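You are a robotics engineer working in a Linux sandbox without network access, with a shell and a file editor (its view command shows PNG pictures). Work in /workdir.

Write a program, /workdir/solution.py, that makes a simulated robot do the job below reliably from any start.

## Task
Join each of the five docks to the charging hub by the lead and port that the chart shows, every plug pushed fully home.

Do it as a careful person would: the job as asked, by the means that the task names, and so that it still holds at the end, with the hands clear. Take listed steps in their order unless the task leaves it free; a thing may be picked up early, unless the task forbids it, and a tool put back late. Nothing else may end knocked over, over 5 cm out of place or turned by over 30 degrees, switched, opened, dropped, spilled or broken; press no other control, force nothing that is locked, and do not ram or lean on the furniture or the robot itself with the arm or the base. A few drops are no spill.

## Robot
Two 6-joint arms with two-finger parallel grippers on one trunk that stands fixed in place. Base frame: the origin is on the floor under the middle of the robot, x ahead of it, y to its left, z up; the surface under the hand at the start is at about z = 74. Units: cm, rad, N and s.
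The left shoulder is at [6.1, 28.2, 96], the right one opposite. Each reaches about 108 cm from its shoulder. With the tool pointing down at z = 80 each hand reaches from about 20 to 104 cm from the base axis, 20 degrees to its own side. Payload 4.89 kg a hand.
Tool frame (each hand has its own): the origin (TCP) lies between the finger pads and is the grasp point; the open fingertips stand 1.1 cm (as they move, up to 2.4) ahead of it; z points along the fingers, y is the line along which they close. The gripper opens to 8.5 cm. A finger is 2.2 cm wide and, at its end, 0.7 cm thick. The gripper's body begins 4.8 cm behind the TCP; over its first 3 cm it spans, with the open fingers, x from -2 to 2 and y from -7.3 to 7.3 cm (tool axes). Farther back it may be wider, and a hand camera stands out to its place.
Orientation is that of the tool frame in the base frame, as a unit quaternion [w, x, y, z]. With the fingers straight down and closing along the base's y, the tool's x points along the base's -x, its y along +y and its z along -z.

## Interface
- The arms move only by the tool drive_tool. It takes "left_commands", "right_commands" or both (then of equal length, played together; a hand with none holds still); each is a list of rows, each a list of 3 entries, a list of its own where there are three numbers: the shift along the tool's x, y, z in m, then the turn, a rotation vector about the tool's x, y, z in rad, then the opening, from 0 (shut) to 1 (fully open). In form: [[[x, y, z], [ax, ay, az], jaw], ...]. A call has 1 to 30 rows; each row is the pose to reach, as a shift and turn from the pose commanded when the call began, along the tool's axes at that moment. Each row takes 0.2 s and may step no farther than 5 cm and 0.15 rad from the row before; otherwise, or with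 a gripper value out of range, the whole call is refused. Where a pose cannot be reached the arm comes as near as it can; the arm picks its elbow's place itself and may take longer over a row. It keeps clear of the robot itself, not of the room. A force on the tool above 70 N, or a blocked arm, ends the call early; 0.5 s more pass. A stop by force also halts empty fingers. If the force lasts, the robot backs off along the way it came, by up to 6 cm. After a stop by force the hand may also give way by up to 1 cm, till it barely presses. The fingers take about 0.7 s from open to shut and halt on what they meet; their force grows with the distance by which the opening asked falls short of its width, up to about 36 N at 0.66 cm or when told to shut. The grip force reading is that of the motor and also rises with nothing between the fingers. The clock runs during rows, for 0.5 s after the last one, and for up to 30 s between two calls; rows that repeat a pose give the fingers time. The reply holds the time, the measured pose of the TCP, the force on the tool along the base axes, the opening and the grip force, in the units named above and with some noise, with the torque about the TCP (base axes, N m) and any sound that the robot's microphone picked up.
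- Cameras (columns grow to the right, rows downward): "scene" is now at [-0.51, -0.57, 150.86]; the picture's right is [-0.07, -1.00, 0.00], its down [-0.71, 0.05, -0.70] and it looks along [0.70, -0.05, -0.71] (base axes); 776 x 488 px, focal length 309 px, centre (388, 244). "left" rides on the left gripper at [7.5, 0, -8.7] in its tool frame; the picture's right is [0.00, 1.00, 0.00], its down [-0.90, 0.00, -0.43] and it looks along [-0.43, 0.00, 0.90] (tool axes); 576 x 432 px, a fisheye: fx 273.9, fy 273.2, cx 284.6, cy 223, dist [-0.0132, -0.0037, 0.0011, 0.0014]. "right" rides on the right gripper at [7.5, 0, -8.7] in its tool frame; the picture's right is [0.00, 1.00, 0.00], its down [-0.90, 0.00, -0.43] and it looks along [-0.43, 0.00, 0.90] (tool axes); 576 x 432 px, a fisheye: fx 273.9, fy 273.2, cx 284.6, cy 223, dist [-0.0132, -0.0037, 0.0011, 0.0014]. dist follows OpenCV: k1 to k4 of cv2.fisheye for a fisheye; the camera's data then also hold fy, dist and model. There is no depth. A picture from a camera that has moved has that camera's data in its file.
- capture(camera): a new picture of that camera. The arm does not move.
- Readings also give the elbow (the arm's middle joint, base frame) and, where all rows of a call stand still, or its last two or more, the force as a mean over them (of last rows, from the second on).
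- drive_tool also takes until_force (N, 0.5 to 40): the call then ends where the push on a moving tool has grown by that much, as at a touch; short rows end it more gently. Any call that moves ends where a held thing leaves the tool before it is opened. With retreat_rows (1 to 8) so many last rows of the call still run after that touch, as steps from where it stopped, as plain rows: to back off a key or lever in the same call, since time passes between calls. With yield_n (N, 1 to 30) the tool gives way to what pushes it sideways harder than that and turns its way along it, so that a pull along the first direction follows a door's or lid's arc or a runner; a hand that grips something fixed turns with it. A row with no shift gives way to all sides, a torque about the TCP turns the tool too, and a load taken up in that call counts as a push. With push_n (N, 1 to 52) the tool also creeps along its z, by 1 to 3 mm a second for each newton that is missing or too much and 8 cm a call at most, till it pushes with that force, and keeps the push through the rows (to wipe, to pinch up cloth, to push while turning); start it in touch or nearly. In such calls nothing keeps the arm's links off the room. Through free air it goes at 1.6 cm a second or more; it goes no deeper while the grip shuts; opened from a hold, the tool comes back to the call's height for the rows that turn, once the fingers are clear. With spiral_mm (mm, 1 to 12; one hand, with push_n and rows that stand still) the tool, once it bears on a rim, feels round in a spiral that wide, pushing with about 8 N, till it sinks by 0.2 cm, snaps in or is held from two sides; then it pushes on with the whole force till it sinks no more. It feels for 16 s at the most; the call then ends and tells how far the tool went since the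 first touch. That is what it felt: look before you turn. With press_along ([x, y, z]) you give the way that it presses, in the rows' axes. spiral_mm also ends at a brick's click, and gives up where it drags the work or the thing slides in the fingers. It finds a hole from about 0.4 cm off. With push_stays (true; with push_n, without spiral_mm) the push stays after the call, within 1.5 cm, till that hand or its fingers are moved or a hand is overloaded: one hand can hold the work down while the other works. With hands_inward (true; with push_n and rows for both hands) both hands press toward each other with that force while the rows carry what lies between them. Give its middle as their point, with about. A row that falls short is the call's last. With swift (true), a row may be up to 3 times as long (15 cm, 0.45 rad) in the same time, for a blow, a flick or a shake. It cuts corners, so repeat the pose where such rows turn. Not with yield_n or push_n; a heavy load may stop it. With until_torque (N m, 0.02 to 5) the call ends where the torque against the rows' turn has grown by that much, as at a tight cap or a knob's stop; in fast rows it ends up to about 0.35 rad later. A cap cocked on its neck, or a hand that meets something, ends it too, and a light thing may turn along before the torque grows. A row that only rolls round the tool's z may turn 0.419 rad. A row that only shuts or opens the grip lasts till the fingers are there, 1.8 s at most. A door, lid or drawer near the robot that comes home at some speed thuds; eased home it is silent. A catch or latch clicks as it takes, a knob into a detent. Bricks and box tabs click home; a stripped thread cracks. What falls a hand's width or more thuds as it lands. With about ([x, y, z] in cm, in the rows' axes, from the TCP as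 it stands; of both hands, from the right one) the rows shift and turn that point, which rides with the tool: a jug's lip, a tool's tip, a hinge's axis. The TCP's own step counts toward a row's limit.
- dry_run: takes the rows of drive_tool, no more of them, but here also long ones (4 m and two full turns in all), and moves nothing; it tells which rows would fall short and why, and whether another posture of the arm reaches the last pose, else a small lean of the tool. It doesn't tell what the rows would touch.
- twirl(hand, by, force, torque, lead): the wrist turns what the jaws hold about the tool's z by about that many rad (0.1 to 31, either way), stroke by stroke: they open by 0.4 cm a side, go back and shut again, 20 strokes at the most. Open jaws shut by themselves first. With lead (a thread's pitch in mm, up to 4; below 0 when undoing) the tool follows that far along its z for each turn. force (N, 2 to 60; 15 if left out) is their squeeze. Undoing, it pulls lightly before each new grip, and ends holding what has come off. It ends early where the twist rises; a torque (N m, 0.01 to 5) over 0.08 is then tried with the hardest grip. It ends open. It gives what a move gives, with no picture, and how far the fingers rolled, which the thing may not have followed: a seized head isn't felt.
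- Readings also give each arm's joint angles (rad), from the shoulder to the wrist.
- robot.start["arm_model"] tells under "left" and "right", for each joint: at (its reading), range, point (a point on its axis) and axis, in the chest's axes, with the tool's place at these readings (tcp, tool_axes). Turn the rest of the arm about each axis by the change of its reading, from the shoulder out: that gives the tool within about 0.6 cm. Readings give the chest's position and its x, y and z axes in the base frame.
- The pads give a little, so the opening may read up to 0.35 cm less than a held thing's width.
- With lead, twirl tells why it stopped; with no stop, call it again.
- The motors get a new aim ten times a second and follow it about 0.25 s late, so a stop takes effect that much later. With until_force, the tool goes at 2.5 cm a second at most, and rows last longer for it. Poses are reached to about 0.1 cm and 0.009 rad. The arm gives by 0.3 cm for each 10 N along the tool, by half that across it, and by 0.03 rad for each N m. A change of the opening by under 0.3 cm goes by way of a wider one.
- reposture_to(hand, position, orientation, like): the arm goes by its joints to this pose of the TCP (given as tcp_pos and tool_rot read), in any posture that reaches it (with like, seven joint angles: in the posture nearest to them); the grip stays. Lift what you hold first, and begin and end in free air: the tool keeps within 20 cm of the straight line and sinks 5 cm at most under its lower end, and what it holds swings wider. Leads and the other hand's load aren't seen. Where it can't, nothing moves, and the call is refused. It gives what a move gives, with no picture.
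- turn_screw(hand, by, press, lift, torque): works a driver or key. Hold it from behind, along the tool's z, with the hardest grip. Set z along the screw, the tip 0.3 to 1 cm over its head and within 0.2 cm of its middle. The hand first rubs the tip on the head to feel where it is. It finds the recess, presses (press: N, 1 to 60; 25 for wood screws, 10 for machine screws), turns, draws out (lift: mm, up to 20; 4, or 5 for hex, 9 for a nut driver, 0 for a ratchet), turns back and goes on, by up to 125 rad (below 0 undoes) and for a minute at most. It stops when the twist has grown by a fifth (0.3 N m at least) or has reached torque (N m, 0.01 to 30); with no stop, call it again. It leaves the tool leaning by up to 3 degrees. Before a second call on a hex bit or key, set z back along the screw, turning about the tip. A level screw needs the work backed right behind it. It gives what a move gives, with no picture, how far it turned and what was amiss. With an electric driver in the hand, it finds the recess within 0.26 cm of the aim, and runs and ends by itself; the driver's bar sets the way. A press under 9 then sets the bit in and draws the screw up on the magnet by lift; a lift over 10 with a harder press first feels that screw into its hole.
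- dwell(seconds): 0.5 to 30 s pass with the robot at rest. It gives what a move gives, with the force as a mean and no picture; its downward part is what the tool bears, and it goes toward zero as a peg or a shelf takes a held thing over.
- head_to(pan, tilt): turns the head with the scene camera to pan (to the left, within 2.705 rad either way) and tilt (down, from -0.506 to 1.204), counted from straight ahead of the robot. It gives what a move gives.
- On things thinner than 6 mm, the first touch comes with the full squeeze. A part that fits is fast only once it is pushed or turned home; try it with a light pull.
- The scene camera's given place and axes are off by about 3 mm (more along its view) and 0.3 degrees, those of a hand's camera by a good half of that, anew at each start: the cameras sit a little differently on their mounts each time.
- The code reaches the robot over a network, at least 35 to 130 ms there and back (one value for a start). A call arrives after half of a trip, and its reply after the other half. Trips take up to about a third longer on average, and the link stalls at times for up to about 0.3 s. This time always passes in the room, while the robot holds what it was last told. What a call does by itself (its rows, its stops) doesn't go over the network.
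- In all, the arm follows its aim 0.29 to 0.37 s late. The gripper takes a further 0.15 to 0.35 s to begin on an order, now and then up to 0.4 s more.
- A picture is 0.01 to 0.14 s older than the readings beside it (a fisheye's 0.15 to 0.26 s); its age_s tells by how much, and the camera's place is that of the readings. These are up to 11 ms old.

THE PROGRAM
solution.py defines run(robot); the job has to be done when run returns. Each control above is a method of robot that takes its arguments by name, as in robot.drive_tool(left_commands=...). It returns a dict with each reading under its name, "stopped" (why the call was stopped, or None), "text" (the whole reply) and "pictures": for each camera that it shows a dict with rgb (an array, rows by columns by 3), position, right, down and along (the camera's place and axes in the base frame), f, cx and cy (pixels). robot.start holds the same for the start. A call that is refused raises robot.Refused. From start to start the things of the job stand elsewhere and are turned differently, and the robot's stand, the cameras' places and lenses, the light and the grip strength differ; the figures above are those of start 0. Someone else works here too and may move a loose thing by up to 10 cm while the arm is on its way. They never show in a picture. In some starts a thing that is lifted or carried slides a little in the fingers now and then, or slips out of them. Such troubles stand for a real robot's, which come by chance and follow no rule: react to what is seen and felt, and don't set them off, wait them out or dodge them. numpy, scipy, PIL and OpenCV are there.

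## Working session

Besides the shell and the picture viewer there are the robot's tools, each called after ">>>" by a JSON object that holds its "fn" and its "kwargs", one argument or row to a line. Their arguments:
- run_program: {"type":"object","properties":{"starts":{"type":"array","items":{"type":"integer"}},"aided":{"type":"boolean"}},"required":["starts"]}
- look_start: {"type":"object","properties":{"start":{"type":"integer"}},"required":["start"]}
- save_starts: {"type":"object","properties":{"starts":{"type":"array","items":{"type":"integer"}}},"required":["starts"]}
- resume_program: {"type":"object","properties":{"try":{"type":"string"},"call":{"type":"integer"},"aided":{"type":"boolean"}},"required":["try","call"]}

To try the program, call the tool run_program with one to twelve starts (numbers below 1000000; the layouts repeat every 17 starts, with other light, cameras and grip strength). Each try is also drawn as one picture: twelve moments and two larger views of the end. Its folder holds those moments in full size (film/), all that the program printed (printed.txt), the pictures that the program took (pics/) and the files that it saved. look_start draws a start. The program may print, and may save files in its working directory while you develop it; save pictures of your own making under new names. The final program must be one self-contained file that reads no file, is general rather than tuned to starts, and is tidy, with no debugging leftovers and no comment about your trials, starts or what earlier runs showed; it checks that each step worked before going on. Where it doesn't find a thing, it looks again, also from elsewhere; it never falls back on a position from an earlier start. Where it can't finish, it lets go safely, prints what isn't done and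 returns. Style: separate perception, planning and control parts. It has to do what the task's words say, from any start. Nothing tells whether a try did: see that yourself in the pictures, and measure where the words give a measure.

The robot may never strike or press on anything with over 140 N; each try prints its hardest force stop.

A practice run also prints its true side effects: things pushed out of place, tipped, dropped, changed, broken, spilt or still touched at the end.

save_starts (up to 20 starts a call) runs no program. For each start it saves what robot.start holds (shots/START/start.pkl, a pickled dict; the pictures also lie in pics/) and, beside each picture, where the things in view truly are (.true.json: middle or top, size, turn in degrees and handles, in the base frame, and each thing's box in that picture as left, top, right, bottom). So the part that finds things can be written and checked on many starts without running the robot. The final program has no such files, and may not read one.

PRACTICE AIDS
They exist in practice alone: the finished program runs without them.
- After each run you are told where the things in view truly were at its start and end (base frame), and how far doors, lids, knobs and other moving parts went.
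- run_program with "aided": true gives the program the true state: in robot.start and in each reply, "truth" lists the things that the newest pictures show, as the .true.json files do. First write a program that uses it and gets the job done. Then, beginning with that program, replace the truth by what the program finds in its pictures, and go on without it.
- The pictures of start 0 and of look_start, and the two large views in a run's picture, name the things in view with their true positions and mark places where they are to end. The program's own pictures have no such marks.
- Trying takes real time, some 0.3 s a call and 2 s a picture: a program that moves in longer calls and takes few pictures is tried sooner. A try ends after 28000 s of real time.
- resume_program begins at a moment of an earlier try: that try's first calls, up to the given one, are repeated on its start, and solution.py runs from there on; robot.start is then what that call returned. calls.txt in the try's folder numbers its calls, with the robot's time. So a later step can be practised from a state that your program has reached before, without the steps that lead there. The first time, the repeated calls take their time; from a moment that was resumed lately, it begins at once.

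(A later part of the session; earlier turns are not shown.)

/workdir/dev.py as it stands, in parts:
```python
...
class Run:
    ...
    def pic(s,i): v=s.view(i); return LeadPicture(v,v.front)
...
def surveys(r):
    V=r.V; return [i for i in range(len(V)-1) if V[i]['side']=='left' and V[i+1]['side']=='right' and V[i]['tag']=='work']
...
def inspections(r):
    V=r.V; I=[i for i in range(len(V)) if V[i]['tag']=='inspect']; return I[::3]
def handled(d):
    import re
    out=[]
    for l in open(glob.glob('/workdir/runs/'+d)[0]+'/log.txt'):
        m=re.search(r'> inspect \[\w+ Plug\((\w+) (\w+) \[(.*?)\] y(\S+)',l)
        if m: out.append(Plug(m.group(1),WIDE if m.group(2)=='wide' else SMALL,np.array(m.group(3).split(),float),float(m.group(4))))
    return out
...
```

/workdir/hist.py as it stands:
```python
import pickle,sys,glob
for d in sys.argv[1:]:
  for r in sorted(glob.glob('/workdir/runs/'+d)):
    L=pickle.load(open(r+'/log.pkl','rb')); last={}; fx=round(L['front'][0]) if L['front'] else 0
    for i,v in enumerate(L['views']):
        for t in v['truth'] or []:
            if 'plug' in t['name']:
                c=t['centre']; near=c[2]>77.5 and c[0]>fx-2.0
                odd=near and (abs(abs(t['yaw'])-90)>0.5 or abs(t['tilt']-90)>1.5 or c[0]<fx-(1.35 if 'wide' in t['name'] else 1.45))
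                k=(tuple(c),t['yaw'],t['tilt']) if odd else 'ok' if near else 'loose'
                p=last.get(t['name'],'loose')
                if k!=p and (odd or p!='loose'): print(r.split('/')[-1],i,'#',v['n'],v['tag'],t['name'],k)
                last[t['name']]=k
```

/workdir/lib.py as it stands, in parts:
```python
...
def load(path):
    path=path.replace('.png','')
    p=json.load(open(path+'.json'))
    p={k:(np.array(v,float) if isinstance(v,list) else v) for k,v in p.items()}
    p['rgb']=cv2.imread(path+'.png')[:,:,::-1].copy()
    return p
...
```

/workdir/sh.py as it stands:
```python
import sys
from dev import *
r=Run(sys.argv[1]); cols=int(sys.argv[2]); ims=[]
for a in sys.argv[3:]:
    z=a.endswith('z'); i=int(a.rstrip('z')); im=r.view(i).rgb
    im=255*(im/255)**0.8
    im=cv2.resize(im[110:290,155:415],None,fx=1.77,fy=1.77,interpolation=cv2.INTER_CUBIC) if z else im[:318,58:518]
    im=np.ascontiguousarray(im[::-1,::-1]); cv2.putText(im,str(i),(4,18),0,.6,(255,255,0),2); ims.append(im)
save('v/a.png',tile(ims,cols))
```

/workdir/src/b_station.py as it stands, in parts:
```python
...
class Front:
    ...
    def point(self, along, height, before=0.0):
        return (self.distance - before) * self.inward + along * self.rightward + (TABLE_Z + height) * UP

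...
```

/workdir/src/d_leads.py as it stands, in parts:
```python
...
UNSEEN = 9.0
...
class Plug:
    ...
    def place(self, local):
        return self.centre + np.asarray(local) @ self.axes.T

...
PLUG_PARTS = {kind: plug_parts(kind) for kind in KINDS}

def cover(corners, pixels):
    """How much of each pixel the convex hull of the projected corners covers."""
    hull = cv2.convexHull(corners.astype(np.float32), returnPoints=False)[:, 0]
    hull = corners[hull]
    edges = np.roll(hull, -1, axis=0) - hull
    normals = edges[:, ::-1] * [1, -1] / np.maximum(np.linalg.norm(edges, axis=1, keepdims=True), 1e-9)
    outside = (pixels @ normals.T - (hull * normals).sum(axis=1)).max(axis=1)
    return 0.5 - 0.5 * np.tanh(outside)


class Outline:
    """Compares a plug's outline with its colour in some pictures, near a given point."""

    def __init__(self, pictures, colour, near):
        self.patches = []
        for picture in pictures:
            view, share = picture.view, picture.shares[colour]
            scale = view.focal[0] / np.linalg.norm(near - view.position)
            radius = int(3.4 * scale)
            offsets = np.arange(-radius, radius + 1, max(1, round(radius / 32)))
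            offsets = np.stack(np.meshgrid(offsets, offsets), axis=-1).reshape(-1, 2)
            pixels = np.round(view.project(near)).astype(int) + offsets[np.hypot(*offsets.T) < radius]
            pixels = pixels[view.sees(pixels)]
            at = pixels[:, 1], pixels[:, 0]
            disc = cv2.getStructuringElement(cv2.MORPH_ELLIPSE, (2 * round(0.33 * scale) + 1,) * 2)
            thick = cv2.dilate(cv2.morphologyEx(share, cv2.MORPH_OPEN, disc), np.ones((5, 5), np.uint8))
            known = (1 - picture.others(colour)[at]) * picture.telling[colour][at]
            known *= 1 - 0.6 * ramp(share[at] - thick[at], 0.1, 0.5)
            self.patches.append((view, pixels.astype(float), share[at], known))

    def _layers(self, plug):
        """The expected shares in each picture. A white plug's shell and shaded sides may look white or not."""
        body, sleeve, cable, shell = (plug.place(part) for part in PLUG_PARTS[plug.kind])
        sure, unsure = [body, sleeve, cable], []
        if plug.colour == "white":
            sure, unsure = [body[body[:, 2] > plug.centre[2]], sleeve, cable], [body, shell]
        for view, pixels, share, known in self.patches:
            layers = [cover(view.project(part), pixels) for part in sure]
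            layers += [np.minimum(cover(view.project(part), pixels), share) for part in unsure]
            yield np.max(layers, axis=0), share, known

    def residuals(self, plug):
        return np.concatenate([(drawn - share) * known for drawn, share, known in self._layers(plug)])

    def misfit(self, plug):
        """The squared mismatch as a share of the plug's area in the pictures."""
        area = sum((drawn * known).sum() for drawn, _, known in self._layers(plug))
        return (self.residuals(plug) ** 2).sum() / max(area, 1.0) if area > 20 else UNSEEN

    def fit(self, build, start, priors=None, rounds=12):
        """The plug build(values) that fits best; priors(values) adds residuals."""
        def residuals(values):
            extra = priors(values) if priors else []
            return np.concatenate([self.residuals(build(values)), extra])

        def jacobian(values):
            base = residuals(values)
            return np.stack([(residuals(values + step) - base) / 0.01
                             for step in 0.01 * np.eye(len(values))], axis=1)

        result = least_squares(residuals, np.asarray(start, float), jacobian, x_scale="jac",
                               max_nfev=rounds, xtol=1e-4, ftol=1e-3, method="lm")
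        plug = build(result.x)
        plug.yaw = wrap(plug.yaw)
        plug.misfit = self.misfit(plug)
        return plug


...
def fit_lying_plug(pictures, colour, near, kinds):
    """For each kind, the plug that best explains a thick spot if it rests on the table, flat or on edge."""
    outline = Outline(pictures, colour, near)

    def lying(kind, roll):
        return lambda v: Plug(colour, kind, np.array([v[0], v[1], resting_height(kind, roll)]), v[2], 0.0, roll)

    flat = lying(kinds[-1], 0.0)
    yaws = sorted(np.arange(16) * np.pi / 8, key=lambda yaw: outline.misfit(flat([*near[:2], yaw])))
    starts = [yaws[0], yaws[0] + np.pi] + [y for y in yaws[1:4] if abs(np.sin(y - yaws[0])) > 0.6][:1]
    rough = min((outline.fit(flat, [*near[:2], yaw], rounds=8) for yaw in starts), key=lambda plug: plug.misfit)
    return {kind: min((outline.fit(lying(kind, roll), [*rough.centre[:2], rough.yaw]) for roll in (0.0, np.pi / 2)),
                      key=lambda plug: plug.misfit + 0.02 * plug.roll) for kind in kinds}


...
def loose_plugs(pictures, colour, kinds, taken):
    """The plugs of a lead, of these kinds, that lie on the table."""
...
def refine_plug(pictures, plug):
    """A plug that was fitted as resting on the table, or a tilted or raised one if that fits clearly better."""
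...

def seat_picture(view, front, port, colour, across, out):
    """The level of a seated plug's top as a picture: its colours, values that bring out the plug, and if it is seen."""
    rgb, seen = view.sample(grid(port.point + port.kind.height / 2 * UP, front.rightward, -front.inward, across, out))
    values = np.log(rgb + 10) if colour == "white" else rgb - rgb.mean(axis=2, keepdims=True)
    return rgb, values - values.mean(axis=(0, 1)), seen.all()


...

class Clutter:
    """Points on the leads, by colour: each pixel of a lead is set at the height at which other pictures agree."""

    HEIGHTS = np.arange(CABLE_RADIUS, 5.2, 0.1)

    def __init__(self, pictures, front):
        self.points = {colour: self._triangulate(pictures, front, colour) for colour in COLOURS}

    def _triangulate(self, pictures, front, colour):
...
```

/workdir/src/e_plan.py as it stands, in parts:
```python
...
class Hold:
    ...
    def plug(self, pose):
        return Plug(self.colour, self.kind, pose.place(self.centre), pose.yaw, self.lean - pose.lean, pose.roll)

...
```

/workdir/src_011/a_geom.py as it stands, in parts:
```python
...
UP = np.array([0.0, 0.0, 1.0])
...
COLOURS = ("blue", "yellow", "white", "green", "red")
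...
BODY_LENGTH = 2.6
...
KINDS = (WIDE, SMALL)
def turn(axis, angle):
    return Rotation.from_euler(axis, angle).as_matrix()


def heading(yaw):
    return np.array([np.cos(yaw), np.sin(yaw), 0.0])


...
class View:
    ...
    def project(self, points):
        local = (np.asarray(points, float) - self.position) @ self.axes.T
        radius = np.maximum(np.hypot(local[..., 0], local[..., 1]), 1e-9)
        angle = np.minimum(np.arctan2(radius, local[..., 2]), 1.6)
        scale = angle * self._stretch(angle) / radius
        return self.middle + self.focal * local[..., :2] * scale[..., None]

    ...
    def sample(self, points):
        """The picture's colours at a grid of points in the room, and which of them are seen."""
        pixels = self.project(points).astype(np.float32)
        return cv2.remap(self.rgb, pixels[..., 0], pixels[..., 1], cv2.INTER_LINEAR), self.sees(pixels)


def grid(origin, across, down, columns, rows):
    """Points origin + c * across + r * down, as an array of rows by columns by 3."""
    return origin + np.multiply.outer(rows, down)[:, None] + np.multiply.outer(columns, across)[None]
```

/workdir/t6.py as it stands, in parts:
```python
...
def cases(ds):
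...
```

```bash
cd /workdir && python3 hist.py '014_start1[1-4]' 014_start26; grep -n "PUSHTEST" -A1 runs/014_start1[1-4]/log.txt runs/014_start26/log.txt | grep "#" | cut -c1-60;  awk '/^ *#91 /{f=1} /^ *#106 /{f=0} f' runs/014_start13/log.txt | head -20 | cut -c1-220; python3 sh.py 014_start13 3 29 30 31z 32z 33z 31
```

```text
014_start11 74 # 267 is_home yellow small plug ((73.6, 33.0, 77.9), -90.0, 92)
014_start11 126 # 454 is_home yellow small plug ok
014_start12 85 # 308 work yellow small plug ((83.6, 28.0, 77.9), -90.0, 92)
014_start12 117 # 387 handle yellow small plug ((83.6, 28.0, 78.0), -89.0, 91)
014_start12 118 # 394 is_home yellow wide plug ((83.7, 3.6, 77.9), -90.0, 93)
014_start12 124 # 419 work yellow wide plug ((83.7, 3.6, 77.9), -90.0, 92)
014_start12 152 # 514 is_home yellow small plug ok
014_start12 155 # 543 is_home yellow wide plug ok
014_start13 28 # 87 is_home red wide plug ((78.7, 7.8, 77.9), -90.0, 93)
014_start13 51 # 151 handle red wide plug ((78.7, 7.8, 77.9), -90.0, 92)
014_start13 102 # 354 is_home blue wide plug ((78.7, 22.2, 77.9), -90.0, 93)
014_start13 186 # 556 is_home blue wide plug ok
014_start13 190 # 594 is_home red wide plug ok
014_start14 36 # 122 is_home red small plug ((78.5, -22.5, 77.8), -90.0, 96)
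014_start14 44 # 147 handle red small plug ((78.5, -22.5, 77.8), -90.0, 95)
014_start14 45 # 154 is_home red small plug ((78.5, -22.5, 77.8), -91.0, 95)
014_start14 53 # 181 handle red small plug ((78.5, -22.4, 77.9), -91.0, 94)
014_start14 54 # 188 is_home red small plug ((78.5, -22.4, 77.9), -92.0, 94)
014_start14 72 # 257 is_home red small plug ((78.5, -22.4, 77.9), -92.0, 93)
014_start14 142 # 567 is_home red small plug ((78.6, -22.5, 77.9), -90.0, 93)
014_start14 143 # 578 is_home red small plug ((78.6, -22.5, 77.9), -90.0, 92)
014_start26 93 # 333 work red small plug ((73.5, -22.5, 77.8), -90.0, 96)
014_start26 98 # 355 work red small plug ((73.5, -22.4, 77.8), -91.0, 96)
014_start26 103 # 379 work red small plug ((73.5, -22.3, 77.8), -96.0, 95)
014_start26 110 # 403 handle red small plug ((73.5, -22.3, 77.9), -96.0, 94)
014_start26 135 # 496 is_home red small plug ((73.6, -22.5, 77.9), -90.0, 92)
014_start26 145 # 587 is_home red small plug ok
 #91 look30 right 
 SURVEY bw(65,40,-0.3 m0.03 c5.03) bs(61,31,-0.4 m0.01 c5.35) yw(72,32,-0.2 m0.04 c4.31) ys(71,24,-0.2 m0.05 c4.29) ww(66,2,0.7E m0.11 c4.12) gw(69,-20,0.4 m0.01 c4.30) gs(73,-27,0.4 m0.04 c4.31)
 > handle [right Plug(white wide [65.77  2.04 74.85] y0.67 p0.00 r1.57 m0.11) .]
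  > inspect [right Plug(white wide [65.77  2.04 74.85] y0.67 p0.00 r1.57 m0.11)]
   #96 look31 right 
   #98 look32 right 
   #100 look33 right 
   !! inspect Setback('the white plug is not where it was seen')
  !! handle Setback('the white plug is not where it was seen')
 > withdraw [right]
  #101 t157.8 r n5 Pose([63.45  6.41 89.07] [-0.    0.31 -0.  ]) F [0.2 0.3 0. ] w 8.52  
 #103 look34 left 
 #104 look35 right 
 SURVEY bw(65,40,-0.3 m0.01 c5.04) bs(61,31,-0.4 m0.01 c5.34) yw(72,32,-0.2 m0.04 c4.30) ys(71,24,-0.2 m0.05 c4.29) ww(66,2,0.7E m0.12 c4.12) gw(69,-20,0.4 m0.01 c4.30) gs(73,-27,0.4 m0.02 c4.30)
 > handle [right Plug(white wide [65.77  2.06 74.85] y0.68 p0.00 r1.57 m0.12) .]
  > inspect [right Plug(white wide [65.77  2.06 74.85] y0.68 p0.00 r1.57 m0.12)]
   #109 look36 right 
   #111 look37 right 
   #113 look38 right 
   !! inspect Setback('the white plug is not where it was seen')
```

View /workdir/v/a.png

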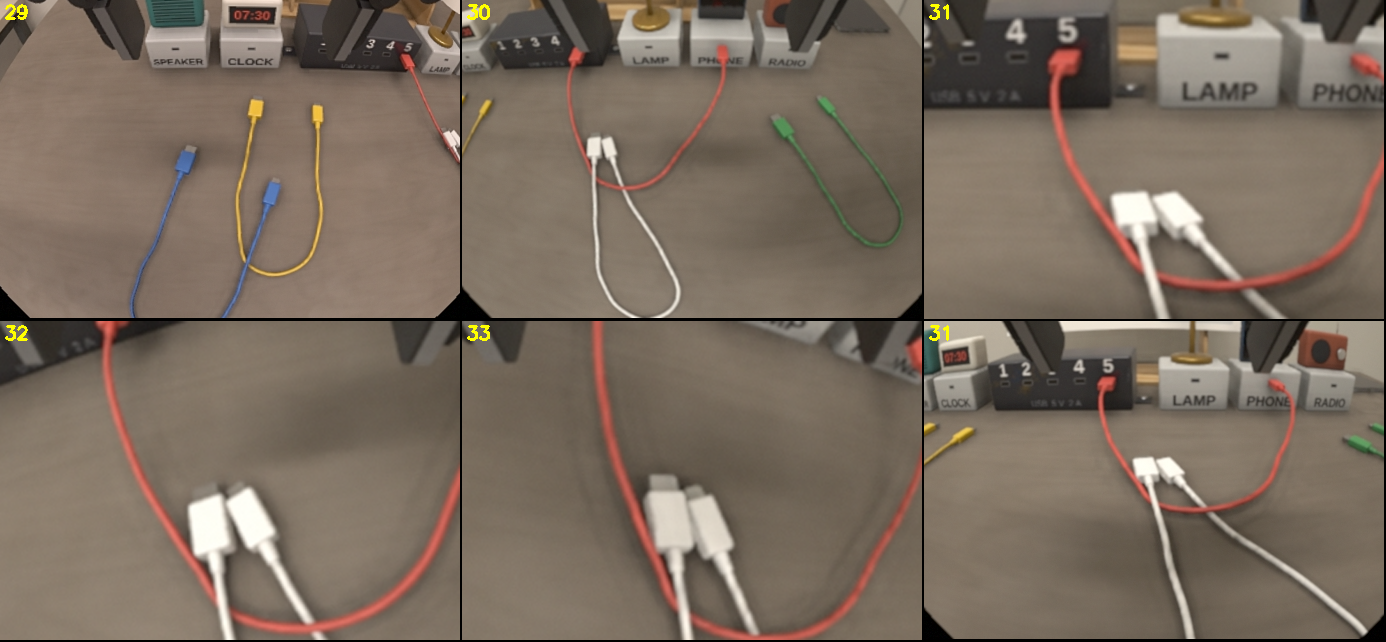

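```bash
cd /workdir && cat t5.py; cat t4.py; cat sv.py
```

```text
from dev import *
import sys,time
# plug fits against truth
for d in sys.argv[1:]:
  r=Run(d); last=None
  for i,p0 in zip(inspections(r),handled(d)):
    if p0.colour!='white': continue
    if last is not None and any(q.key==p0.key and np.linalg.norm(q.centre-p0.centre)<0.5 for q in last): continue
    last=(last or [])+[p0]
    pics=[r.pic(j) for j in range(i,i+3)]
    t=[t for t in pics[1].view.truth if t['name']==f'{p0.colour} {p0.kind.name} plug']
    if not t: continue
    t=t[0]
    a=fit_lying_plug(pics,p0.colour,p0.centre,[p0.kind])[p0.kind]
    b=Outline(pics,a.colour,a.centre).fit(lambda v:Plug(a.colour,a.kind,v[:3],*v[3:]),[*a.centre,a.yaw,0,a.roll],lambda v:(v[4:]-[0,a.roll])*10,rounds=16)
    c=refine_plug(pics,a)
    T=np.array(t['centre']); e=lambda p:np.round((p.centre-T)@turn('z',p.yaw),2)
    if 1 or abs(T[2]-74.45)>0.07 or t['tilt']!=90 or c is not a or a.misfit>0.08 or np.abs(e(a)-[-.07,0,0]).max()>0.12: print(d[9:],i,p0.colour[0]+p0.kind.name[0],'Tz',T[2],t['tilt'],t['foot_top_z'],'flat',e(a),f'r{a.roll:.1f} m{a.misfit:.2f}','free',e(b),f'p{b.pitch:.2f} r{b.roll:.2f} m{b.misfit:.2f}','' if c is a else f'-> {e(c)} m{c.misfit:.2f}')
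from dev import *
import sys,time,re
ims=[]
def seated_at(r,i):
    S=set(); key=None
    for l in open(r.d+'/log.txt'):
        m=re.search(r'> (check_seat|secure) \[\w+ \[(\w+) (\w+)',l)
        if m: key=(m.group(2),WIDE if m.group(3)=='wide' else SMALL)
        if re.search(r'< (check_seat|secure) True',l): S.add(key)
        if f'look{i} ' in l: return S
for a in sys.argv[1:]:
  d,ks=a.split(':'); r=Run(d); I=inspections(r); H=handled(d)
  W={(c,WIDE if k=='wide' else SMALL):Port(WIDE if k=='wide' else SMALL,p) for (c,k),p in r.log['wiring'].items()}
  for i in map(int,ks.split(',')):
    p0=H[I.index(i)]; S=seated_at(r,i)
    pics=[r.pic(j) for j in range(i,i+3)]; front=pics[0].view.front
    plug=refine_plug(pics,fit_lying_plug(pics,p0.colour,p0.centre,[p0.kind])[p0.kind])
    cl=Clutter(pics,front); far=Clutter([r.pic(i-2),r.pic(i-1)],front)
    c=Canvas(pics[1].view,plug.centre-[4,0,0],19,10); co=cl.course(plug)
    c.dots(cl.apart_from(plug,co)); c.dots(co,(255,255,255),1); c.plug(plug,(255,255,255))
    g=plugging_grasp(plug,cl,front); tr=trapped_length(plug,W[plug.key],cl,far,{k[0] for k in S}); t=time.time()
    if g: c.grasp(g.pose,g.opening,(0,255,0))
    dr=None
    if not g or tr:
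        dr=plan_drag(plug,cl,far,front,W[plug.key],next((W[k] for k in S if k[0]==plug.colour),None),tr,lambda:0)
        if dr: c.grasp(dr.grasp.pose,1.3,(255,255,0)); c.grasp(dr.goal,1.3,(255,80,80)); c.plug(trailing(plug,dr.grasp.pose.tcp*[1,1,0],dr.goal.tcp*[1,1,0]),(255,80,80))
    c.text(f'{d[4:]} {i} {plug.colour[0]}{plug.kind.name[0]} m{plug.misfit:.2f} trap{tr} c{dr and round(dr.cost)} {time.time()-t:.1f}s'); ims.append(c.im)
save('v/a.png',tile(ims,4))
import sys
from dev import *
ims=[]
for a in sys.argv[2:]:
    d,ks=a.split(':'); r=Run(d); S=surveys(r)
    for k in (range(len(S)) if ks=='all' else map(int,ks.split(','))):
        i=S[k]; im=np.ascontiguousarray(topdown([r.view(i),r.view(i+1)],step=0.25)); cv2.putText(im,f'{d[4:]} s{k} L{i}',(4,14),0,.45,(255,255,0),1); ims.append(im)
save('v/a.png',tile(ims,int(sys.argv[1])))
```

```bash
cd /workdir && nproc && cat > reg.py <<'E'
"""regression of survey + inspection fits against truth"""
import os; os.environ['OMP_NUM_THREADS']=os.environ['OPENBLAS_NUM_THREADS']='1'
from dev import *
import sys,multiprocessing as mp
cv2.setNumThreads(0)
def truths(r,idx):
    T={}
    for i in idx:
        for t in r.V[i]['truth'] or []:
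            if 'plug' in t['name']: T[tuple(t['name'].split()[:2])]=t
    return T
def one(d):
    r=Run(d); out=[]; st=Counter(); fx=r.log['front'][0]; prev={}
    W=r.log['wiring']
    for i in surveys(r):
        T=truths(r,[i,i+1]); P=None
        for c in COLOURS:
            home=[k for k in KINDS if (c,k.name) in T and T[c,k.name]['centre'][2]>77.5 and T[c,k.name]['centre'][0]>fx-2]
            kinds=[k for k in KINDS if k not in home and (c,k.name) in T]
            state=[tuple(np.round(T[c,k.name]['centre'])) for k in kinds]
            if not kinds or (prev.get(c)==state and c!='white'): continue
            prev[c]=state
            P=P or [r.pic(i),r.pic(i+1)]
            f=loose_plugs(P,c,kinds,[W[c,k.name]-[1.3,0,0] for k in home])
            for k in kinds:
                t=T[c,k.name]; near=[p for p in f if np.linalg.norm((p.centre-t['centre'])[:2])<1.2]
                tag='found' if any(p.kind is k for p in near) else 'swapped' if near else 'missed'; st[tag]+=1
                if tag=='missed': out.append(f"{d} L{i} missed {c} {k.name} {t['centre']}")
            for p in f:
                if all(np.linalg.norm((p.centre-T[c,k.name]['centre'])[:2])>1.2 for k in kinds): st['false']+=1; out.append(f'{d} L{i} false {c} {p.centre.round(1)} m{p.misfit:.2f}')
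    for i,p0 in zip(inspections(r),handled(d)):
        T=truths(r,range(i,i+3)); pics=[r.pic(j) for j in range(i,i+3)]
        kinds=[k for k in KINDS if (p0.colour,k.name) in T and T[p0.colour,k.name]['centre'][2]<77.5]
        if not kinds: continue
        fits=fit_lying_plug(pics,p0.colour,p0.centre,kinds); p=min((refine_plug(pics,f) for f in fits.values()),key=lambda f:f.misfit)
        t=T[p.colour,p.kind.name]; e=(p.centre-t['centre'])@turn('z',p.yaw); dy=abs(np.sin(p.yaw-np.radians(t['yaw']+90)))
        good=np.abs(e).max()<0.22 and (dy<0.06 or abs(t['tilt']-90)>30); st['ins']+=1; st['insm']+=p.misfit
        if not good or p.misfit>0.2: st['insbad']+=not good; out.append(f"{d} I{i} {p.colour} {p.kind.name} e{e.round(2)} dyaw{dy:.2f} p{p.pitch:.2f} r{p.roll:.2f} m{p.misfit:.2f} T{t['centre']} tilt{t['tilt']}")
    return out,st
if __name__=='__main__':
    ds=[x.split('/')[-1] for a in sys.argv[1:] for x in sorted(glob.glob('/workdir/runs/'+a)) if pickle.load(open(x+'/log.pkl','rb'))['wiring']]
    S=Counter()
    for out,st in mp.Pool().imap(one,ds):
        S.update(st); seen=set()
        for l in out:
            k=' '.join(l.split()[2:5])
            if k not in seen: print(l); seen.add(k)
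    print(dict(S))
E
time python3 reg.py '011_*' '013_*' '014_*'
```

```text
2
014_start11 I54 yellow small e[12.83 21.91 -0.1 ] dyaw0.91 p0.00 r0.00 m0.19 T[60.2, -7.7, 74.5] tilt86
014_start12 I87 blue small e[ 0.04  6.89 -0.1 ] dyaw0.06 p0.00 r0.00 m0.11 T[77.4, 20.5, 74.5] tilt88
014_start13 L62 missed white small [69.1, -2.8, 74.4]
014_start13 L103 missed white wide [69.8, -0.8, 74.5]
014_start13 L103 false white [68.7 -1.4 74.8] m0.08
014_start13 I31 white wide e[ 0.65  0.36 -0.05] dyaw0.89 p0.00 r0.00 m0.46 T[66.1, 2.9, 74.5] tilt87
014_start13 I82 blue small e[-0.36  0.06  0.2 ] dyaw0.01 p0.00 r1.57 m0.13 T[67.1, 30.4, 74.5] tilt87
014_start13 I115 white wide e[-0.84  0.23 -0.05] dyaw0.99 p0.00 r0.00 m0.60 T[69.8, -0.8, 74.5] tilt86
014_start14 I107 yellow wide e[-0.06 -0.02  0.05] dyaw0.20 p0.00 r1.57 m0.05 T[55.2, 22.0, 74.8] tilt90
014_start14 I112 yellow wide e[-0.11 -0.04  0.05] dyaw0.17 p0.00 r1.57 m0.05 T[54.6, 25.7, 74.8] tilt90
014_start26 I114 green wide e[ 0.09 -0.08  0.05] dyaw0.20 p0.00 r0.00 m0.18 T[70.1, -21.7, 74.4] tilt90
014_start7 I121 yellow wide e[-0.09  0.01  0.05] dyaw0.97 p0.00 r1.57 m0.04 T[64.3, 16.0, 74.8] tilt90
{'found': 505, 'ins': 219, 'insm': np.float64(14.320305930031223), 'swapped': 10, 'insbad': 18, 'missed': 23, 'false': 4}
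real	3m49.300s
user	7m9.410s
sys	0m2.294s
```

```bash
cd /workdir && cat > ed.py <<'E'
def sub(p,old,new):
    s=open(p).read(); assert s.count(old)==1,(p,old,s.count(old)); open(p,'w').write(s.replace(old,new))
def between(p,a,b,new):
    s=open(p).read(); i=s.index(a); j=s.index(b,i) if b else len(s); open(p,'w').write(s[:i]+new+s[j:])
E
python3 - <<'E'
from ed import *
p='src/d_leads.py'
between(p,'def cover(corners','class Outline','''def outside(corners, pixels):
    """About how far each pixel lies outside the convex hull of the projected corners; negative inside."""
    hull = cv2.convexHull(corners.astype(np.float32), returnPoints=False)[:, 0]
    hull = corners[hull]
    edges = np.roll(hull, -1, axis=0) - hull
    normals = edges[:, ::-1] * [1, -1] / np.maximum(np.linalg.norm(edges, axis=1, keepdims=True), 1e-9)
    return (pixels @ normals.T - (hull * normals).sum(axis=1)).max(axis=1)


''')
sub(p,"self.patches.append((view, pixels.astype(float), share[at], known))","self.patches.append((view, pixels.astype(float), scale, share[at], known))")
between(p,'    def _layers(self, plug):','    def fit(self, build','''    def _layers(self, plug):
        """For each picture: the expected shares, the mismatch, how far each pixel is known, and its distance in cm.

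        A white plug's shell and shaded sides may look white or not.
        """
        body, sleeve, cable, shell = (plug.place(part) for part in PLUG_PARTS[plug.kind])
        sure, unsure = [body, sleeve, cable], []
        if plug.colour == "white":
            sure, unsure = [body[body[:, 2] > plug.centre[2]], sleeve, cable], [body, shell]
        for view, pixels, scale, share, known in self.patches:
            gaps = np.array([outside(view.project(part), pixels) for part in sure + unsure])
            covers = 0.5 - 0.5 * np.tanh(gaps)
            drawn = np.vstack([covers[:len(sure)], np.minimum(covers[len(sure):], share)]).max(axis=0)
            yield drawn * known, (drawn - share) * known, gaps.min(axis=0) / scale

    def residuals(self, plug):
        return np.concatenate([mismatch for _, mismatch, _ in self._layers(plug)])

    def misfit(self, plug):
        """The squared mismatch as a share of the plug's area in the pictures; what lies apart from it counts little."""
        drawn, mismatch, gaps = map(np.concatenate, zip(*self._layers(plug)))
        weights = np.interp(gaps, [0.25, 0.5], [1.0, 0.1])
        return (weights * mismatch ** 2).sum() / drawn.sum() if drawn.sum() > 20 else UNSEEN

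''')
sub(p,'''"""For each picture: the expected shares, the mismatch, how far each pixel is known, and its distance in cm.''','''"""For each picture and pixel: the expected share, the mismatch, and the distance from the plug in cm.''')
between(p,'    flat = lying(kinds[-1], 0.0)','    return {kind: min((outline.fit(lying','''    def best_from(points, kind):
        flat = lying(kind, 0.0)
        starts = sorted(([*point[:2], yaw] for point in points for yaw in np.arange(16) * np.pi / 8),
                        key=lambda start: outline.misfit(flat(start)))
        others = [start for start in starts[1:4] if abs(np.sin(start[2] - starts[0][2])) > 0.6]
        fits = [outline.fit(flat, start, rounds=8) for start in (starts[0], np.add(starts[0], [0, 0, np.pi]), *others[:1])]
        return min(fits, key=lambda plug: plug.misfit)

    rough = best_from([near], kinds[-1])
    if 0.15 < rough.misfit < 0.8:
        ring = [rough.centre + 0.9 * heading(yaw) for yaw in np.arange(8) * np.pi / 4]
        rough = min(rough, best_from(ring, kinds[0]), key=lambda plug: plug.misfit)
''')
E
time python3 reg.py 014_start13 014_start11
```

```text
014_start13 L20 missed white small [64.8, 2.3, 74.4]
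014_start13 L29 missed white wide [66.1, 2.9, 74.5]
014_start13 L118 false white [68.7 -1.4 74.8] m0.15
014_start13 L145 false white [68.6 -1.4 74.8] m0.15
014_start13 I31 white wide e[ 0.05 -0.   -0.05] dyaw0.02 p0.00 r0.00 m0.20 T[66.1, 2.9, 74.5] tilt87
014_start13 I82 blue small e[-0.36  0.06  0.2 ] dyaw0.01 p0.00 r1.57 m0.13 T[67.1, 30.4, 74.5] tilt87
014_start11 I54 yellow small e[12.83 21.91 -0.1 ] dyaw0.91 p0.00 r0.00 m0.19 T[60.2, -7.7, 74.5] tilt86
{'found': 96, 'swapped': 5, 'missed': 15, 'false': 3, 'ins': 32, 'insm': np.float64(2.7506938523291895), 'insbad': 2}
real	1m23.608s
user	1m47.491s
sys	0m0.759s
```

```bash
cd /workdir && cat > t10.py <<'E'
from t6 import *
def length(view,front,port,colour):
    out=np.arange(-0.4,4.2,0.02); w=port.kind.width/2
    across=np.concatenate([np.arange(-w+0.12,-0.38,0.04),np.arange(0.4,w-0.1,0.04)])
    _,v,_=seat_picture(view,front,port,colour,across,out)
    e=np.linalg.norm(ndimage.gaussian_filter1d(v.mean(axis=1),3,axis=0,order=1),axis=1)
    a=out[np.argmax(e*(out<0.6))]; b=out[np.argmax(e*(out>2.3))]
    return a,b
R={}
for d,i,key,v,port,t in cases([x.split('/')[-1] for x in sorted(glob.glob('runs/014_*'))]):
    if not t or t['centre'][2]<77: continue
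    a,b=length(v,v.front,port,key[0]); R.setdefault((key[0]=='white',key[1],t['tilt'] if t['yaw']<0 else 180-t['tilt']),[]).append((a,b,b-a))
for k in sorted(R): a=np.array(R[k]); print(k,len(a),a.mean(0).round(2),a.std(0).round(2))
E
python3 t10.py
```

```text
(False, 'small', 89) 2 [0.11 2.98 2.87] [0.03 0.02 0.01]
(False, 'small', 90) 96 [0.1 3.  2.9] [0.03 0.03 0.02]
(False, 'small', 91) 4 [0.12 3.03 2.91] [0.05 0.04 0.02]
(False, 'small', 92) 4 [0.14 3.07 2.93] [0.01 0.01 0.02]
(False, 'small', 93) 2 [0.16 3.11 2.95] [0.02 0.05 0.03]
(False, 'small', 94) 1 [0.2  3.88 3.68] [0. 0. 0.]
(False, 'small', 96) 1 [0.16 3.16 3.  ] [0. 0. 0.]
(False, 'wide', 89) 5 [0.07 3.04 2.97] [0.02 0.01 0.01]
(False, 'wide', 90) 80 [0.07 3.06 2.99] [0.02 0.02 0.02]
(False, 'wide', 91) 12 [0.11 3.11 3.  ] [0.02 0.02 0.03]
(False, 'wide', 92) 4 [0.12 3.12 3.  ] [0.02 0.03 0.01]
(False, 'wide', 93) 6 [0.15 3.14 2.98] [0.01 0.01 0.01]
(True, 'small', 90) 22 [0.1  3.04 2.94] [0.03 0.03 0.03]
(True, 'small', 91) 3 [0.09 3.06 2.97] [0.02 0.02 0.01]
(True, 'wide', 89) 2 [0.01 3.1  3.09] [0.03 0.02 0.01]
(True, 'wide', 90) 17 [0.02 3.11 3.1 ] [0.03 0.02 0.02]
(True, 'wide', 91) 4 [0.05 3.16 3.12] [0.02 0.02 0.02]
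```

```bash
cd /workdir && python3 - <<'E'
from ed import *
p='src/d_leads.py'
sub(p,'''def seat_picture(view, front, port, colour, across, out):
    """The level of a seated plug's top as a picture: its colours, values that bring out the plug, and if it is seen."""
    rgb, seen = view.sample(grid(port.point + port.kind.height / 2 * UP, front.rightward, -front.inward, across, out))
''','''def seat_picture(view, front, port, colour, across, out, level=0.5):
    """A level cut through a seated plug: its colours, values that bring out the plug, and whether all is seen."""
    origin = port.point + level * port.kind.height * UP
    rgb, seen = view.sample(grid(origin, front.rightward, -front.inward, across, out))
''')
sub(p,'''class Clutter:''','''def seat_overhang(view, front, port, colour):
    """How much farther out the back of a plug in a port seems than it should, as when it droops or is not quite in."""
    across, out = np.arange(0.4, port.kind.width / 2 - 0.1, 0.04), BODY_LENGTH + np.arange(-0.4, 0.6, 0.02)
    _, values, _ = seat_picture(view, front, port, colour, np.concatenate([-across, across]), out, -0.5)
    edges = np.linalg.norm(ndimage.gaussian_filter1d(values.mean(axis=1), 3, axis=0, order=1), axis=1)
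    return out[np.argmax(edges)] - BODY_LENGTH - 0.05


class Clutter:''')
E
cat > t10.py <<'E'
from t6 import *
R={}
for d,i,key,v,port,t in cases([x.split('/')[-1] for x in sorted(glob.glob('runs/01[134]_*'))]):
    if not t or t['centre'][2]<77: continue
    b=seat_overhang(v,v.front,port,key[0]); R.setdefault((key[0]=='white',key[1],t['tilt'] if t['yaw']<0 else 180-t['tilt']),[]).append(b)
for k in sorted(R): a=np.array(R[k]); print(k,len(a),a.mean(0).round(2),a.min().round(2),a.max().round(2))
E
python3 t10.py
```

```text
(False, 'small', 87) 1 -0.27 -0.27 -0.27
(False, 'small', 88) 2 -0.23 -0.23 -0.23
(False, 'small', 89) 6 -0.19 -0.23 -0.15
(False, 'small', 90) 152 -0.2 -0.29 -0.13
(False, 'small', 91) 4 -0.16 -0.23 -0.13
(False, 'small', 92) 5 -0.13 -0.15 -0.11
(False, 'small', 93) 2 -0.09 -0.13 -0.05
(False, 'small', 94) 1 -0.01 -0.01 -0.01
(False, 'small', 96) 1 -0.03 -0.03 -0.03
(False, 'wide', 88) 2 -0.28 -0.31 -0.25
(False, 'wide', 89) 9 -0.22 -0.27 -0.19
(False, 'wide', 90) 133 -0.2 -0.25 0.09
(False, 'wide', 91) 17 -0.17 -0.23 -0.13
(False, 'wide', 92) 4 -0.13 -0.17 -0.11
(False, 'wide', 93) 6 -0.12 -0.13 -0.09
(True, 'small', 90) 38 -0.15 -0.19 -0.11
(True, 'small', 91) 3 -0.14 -0.15 -0.13
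(True, 'wide', 88) 1 -0.17 -0.17 -0.17
(True, 'wide', 89) 5 -0.17 -0.19 -0.15
(True, 'wide', 90) 29 -0.15 -0.21 -0.09
(True, 'wide', 91) 4 -0.1 -0.13 -0.07
```

```bash
cd /workdir && python3 t4.py 014_start26:90,95,100,114 014_start12:82,87,121 014_start26:67
```

```text
(no output)
```

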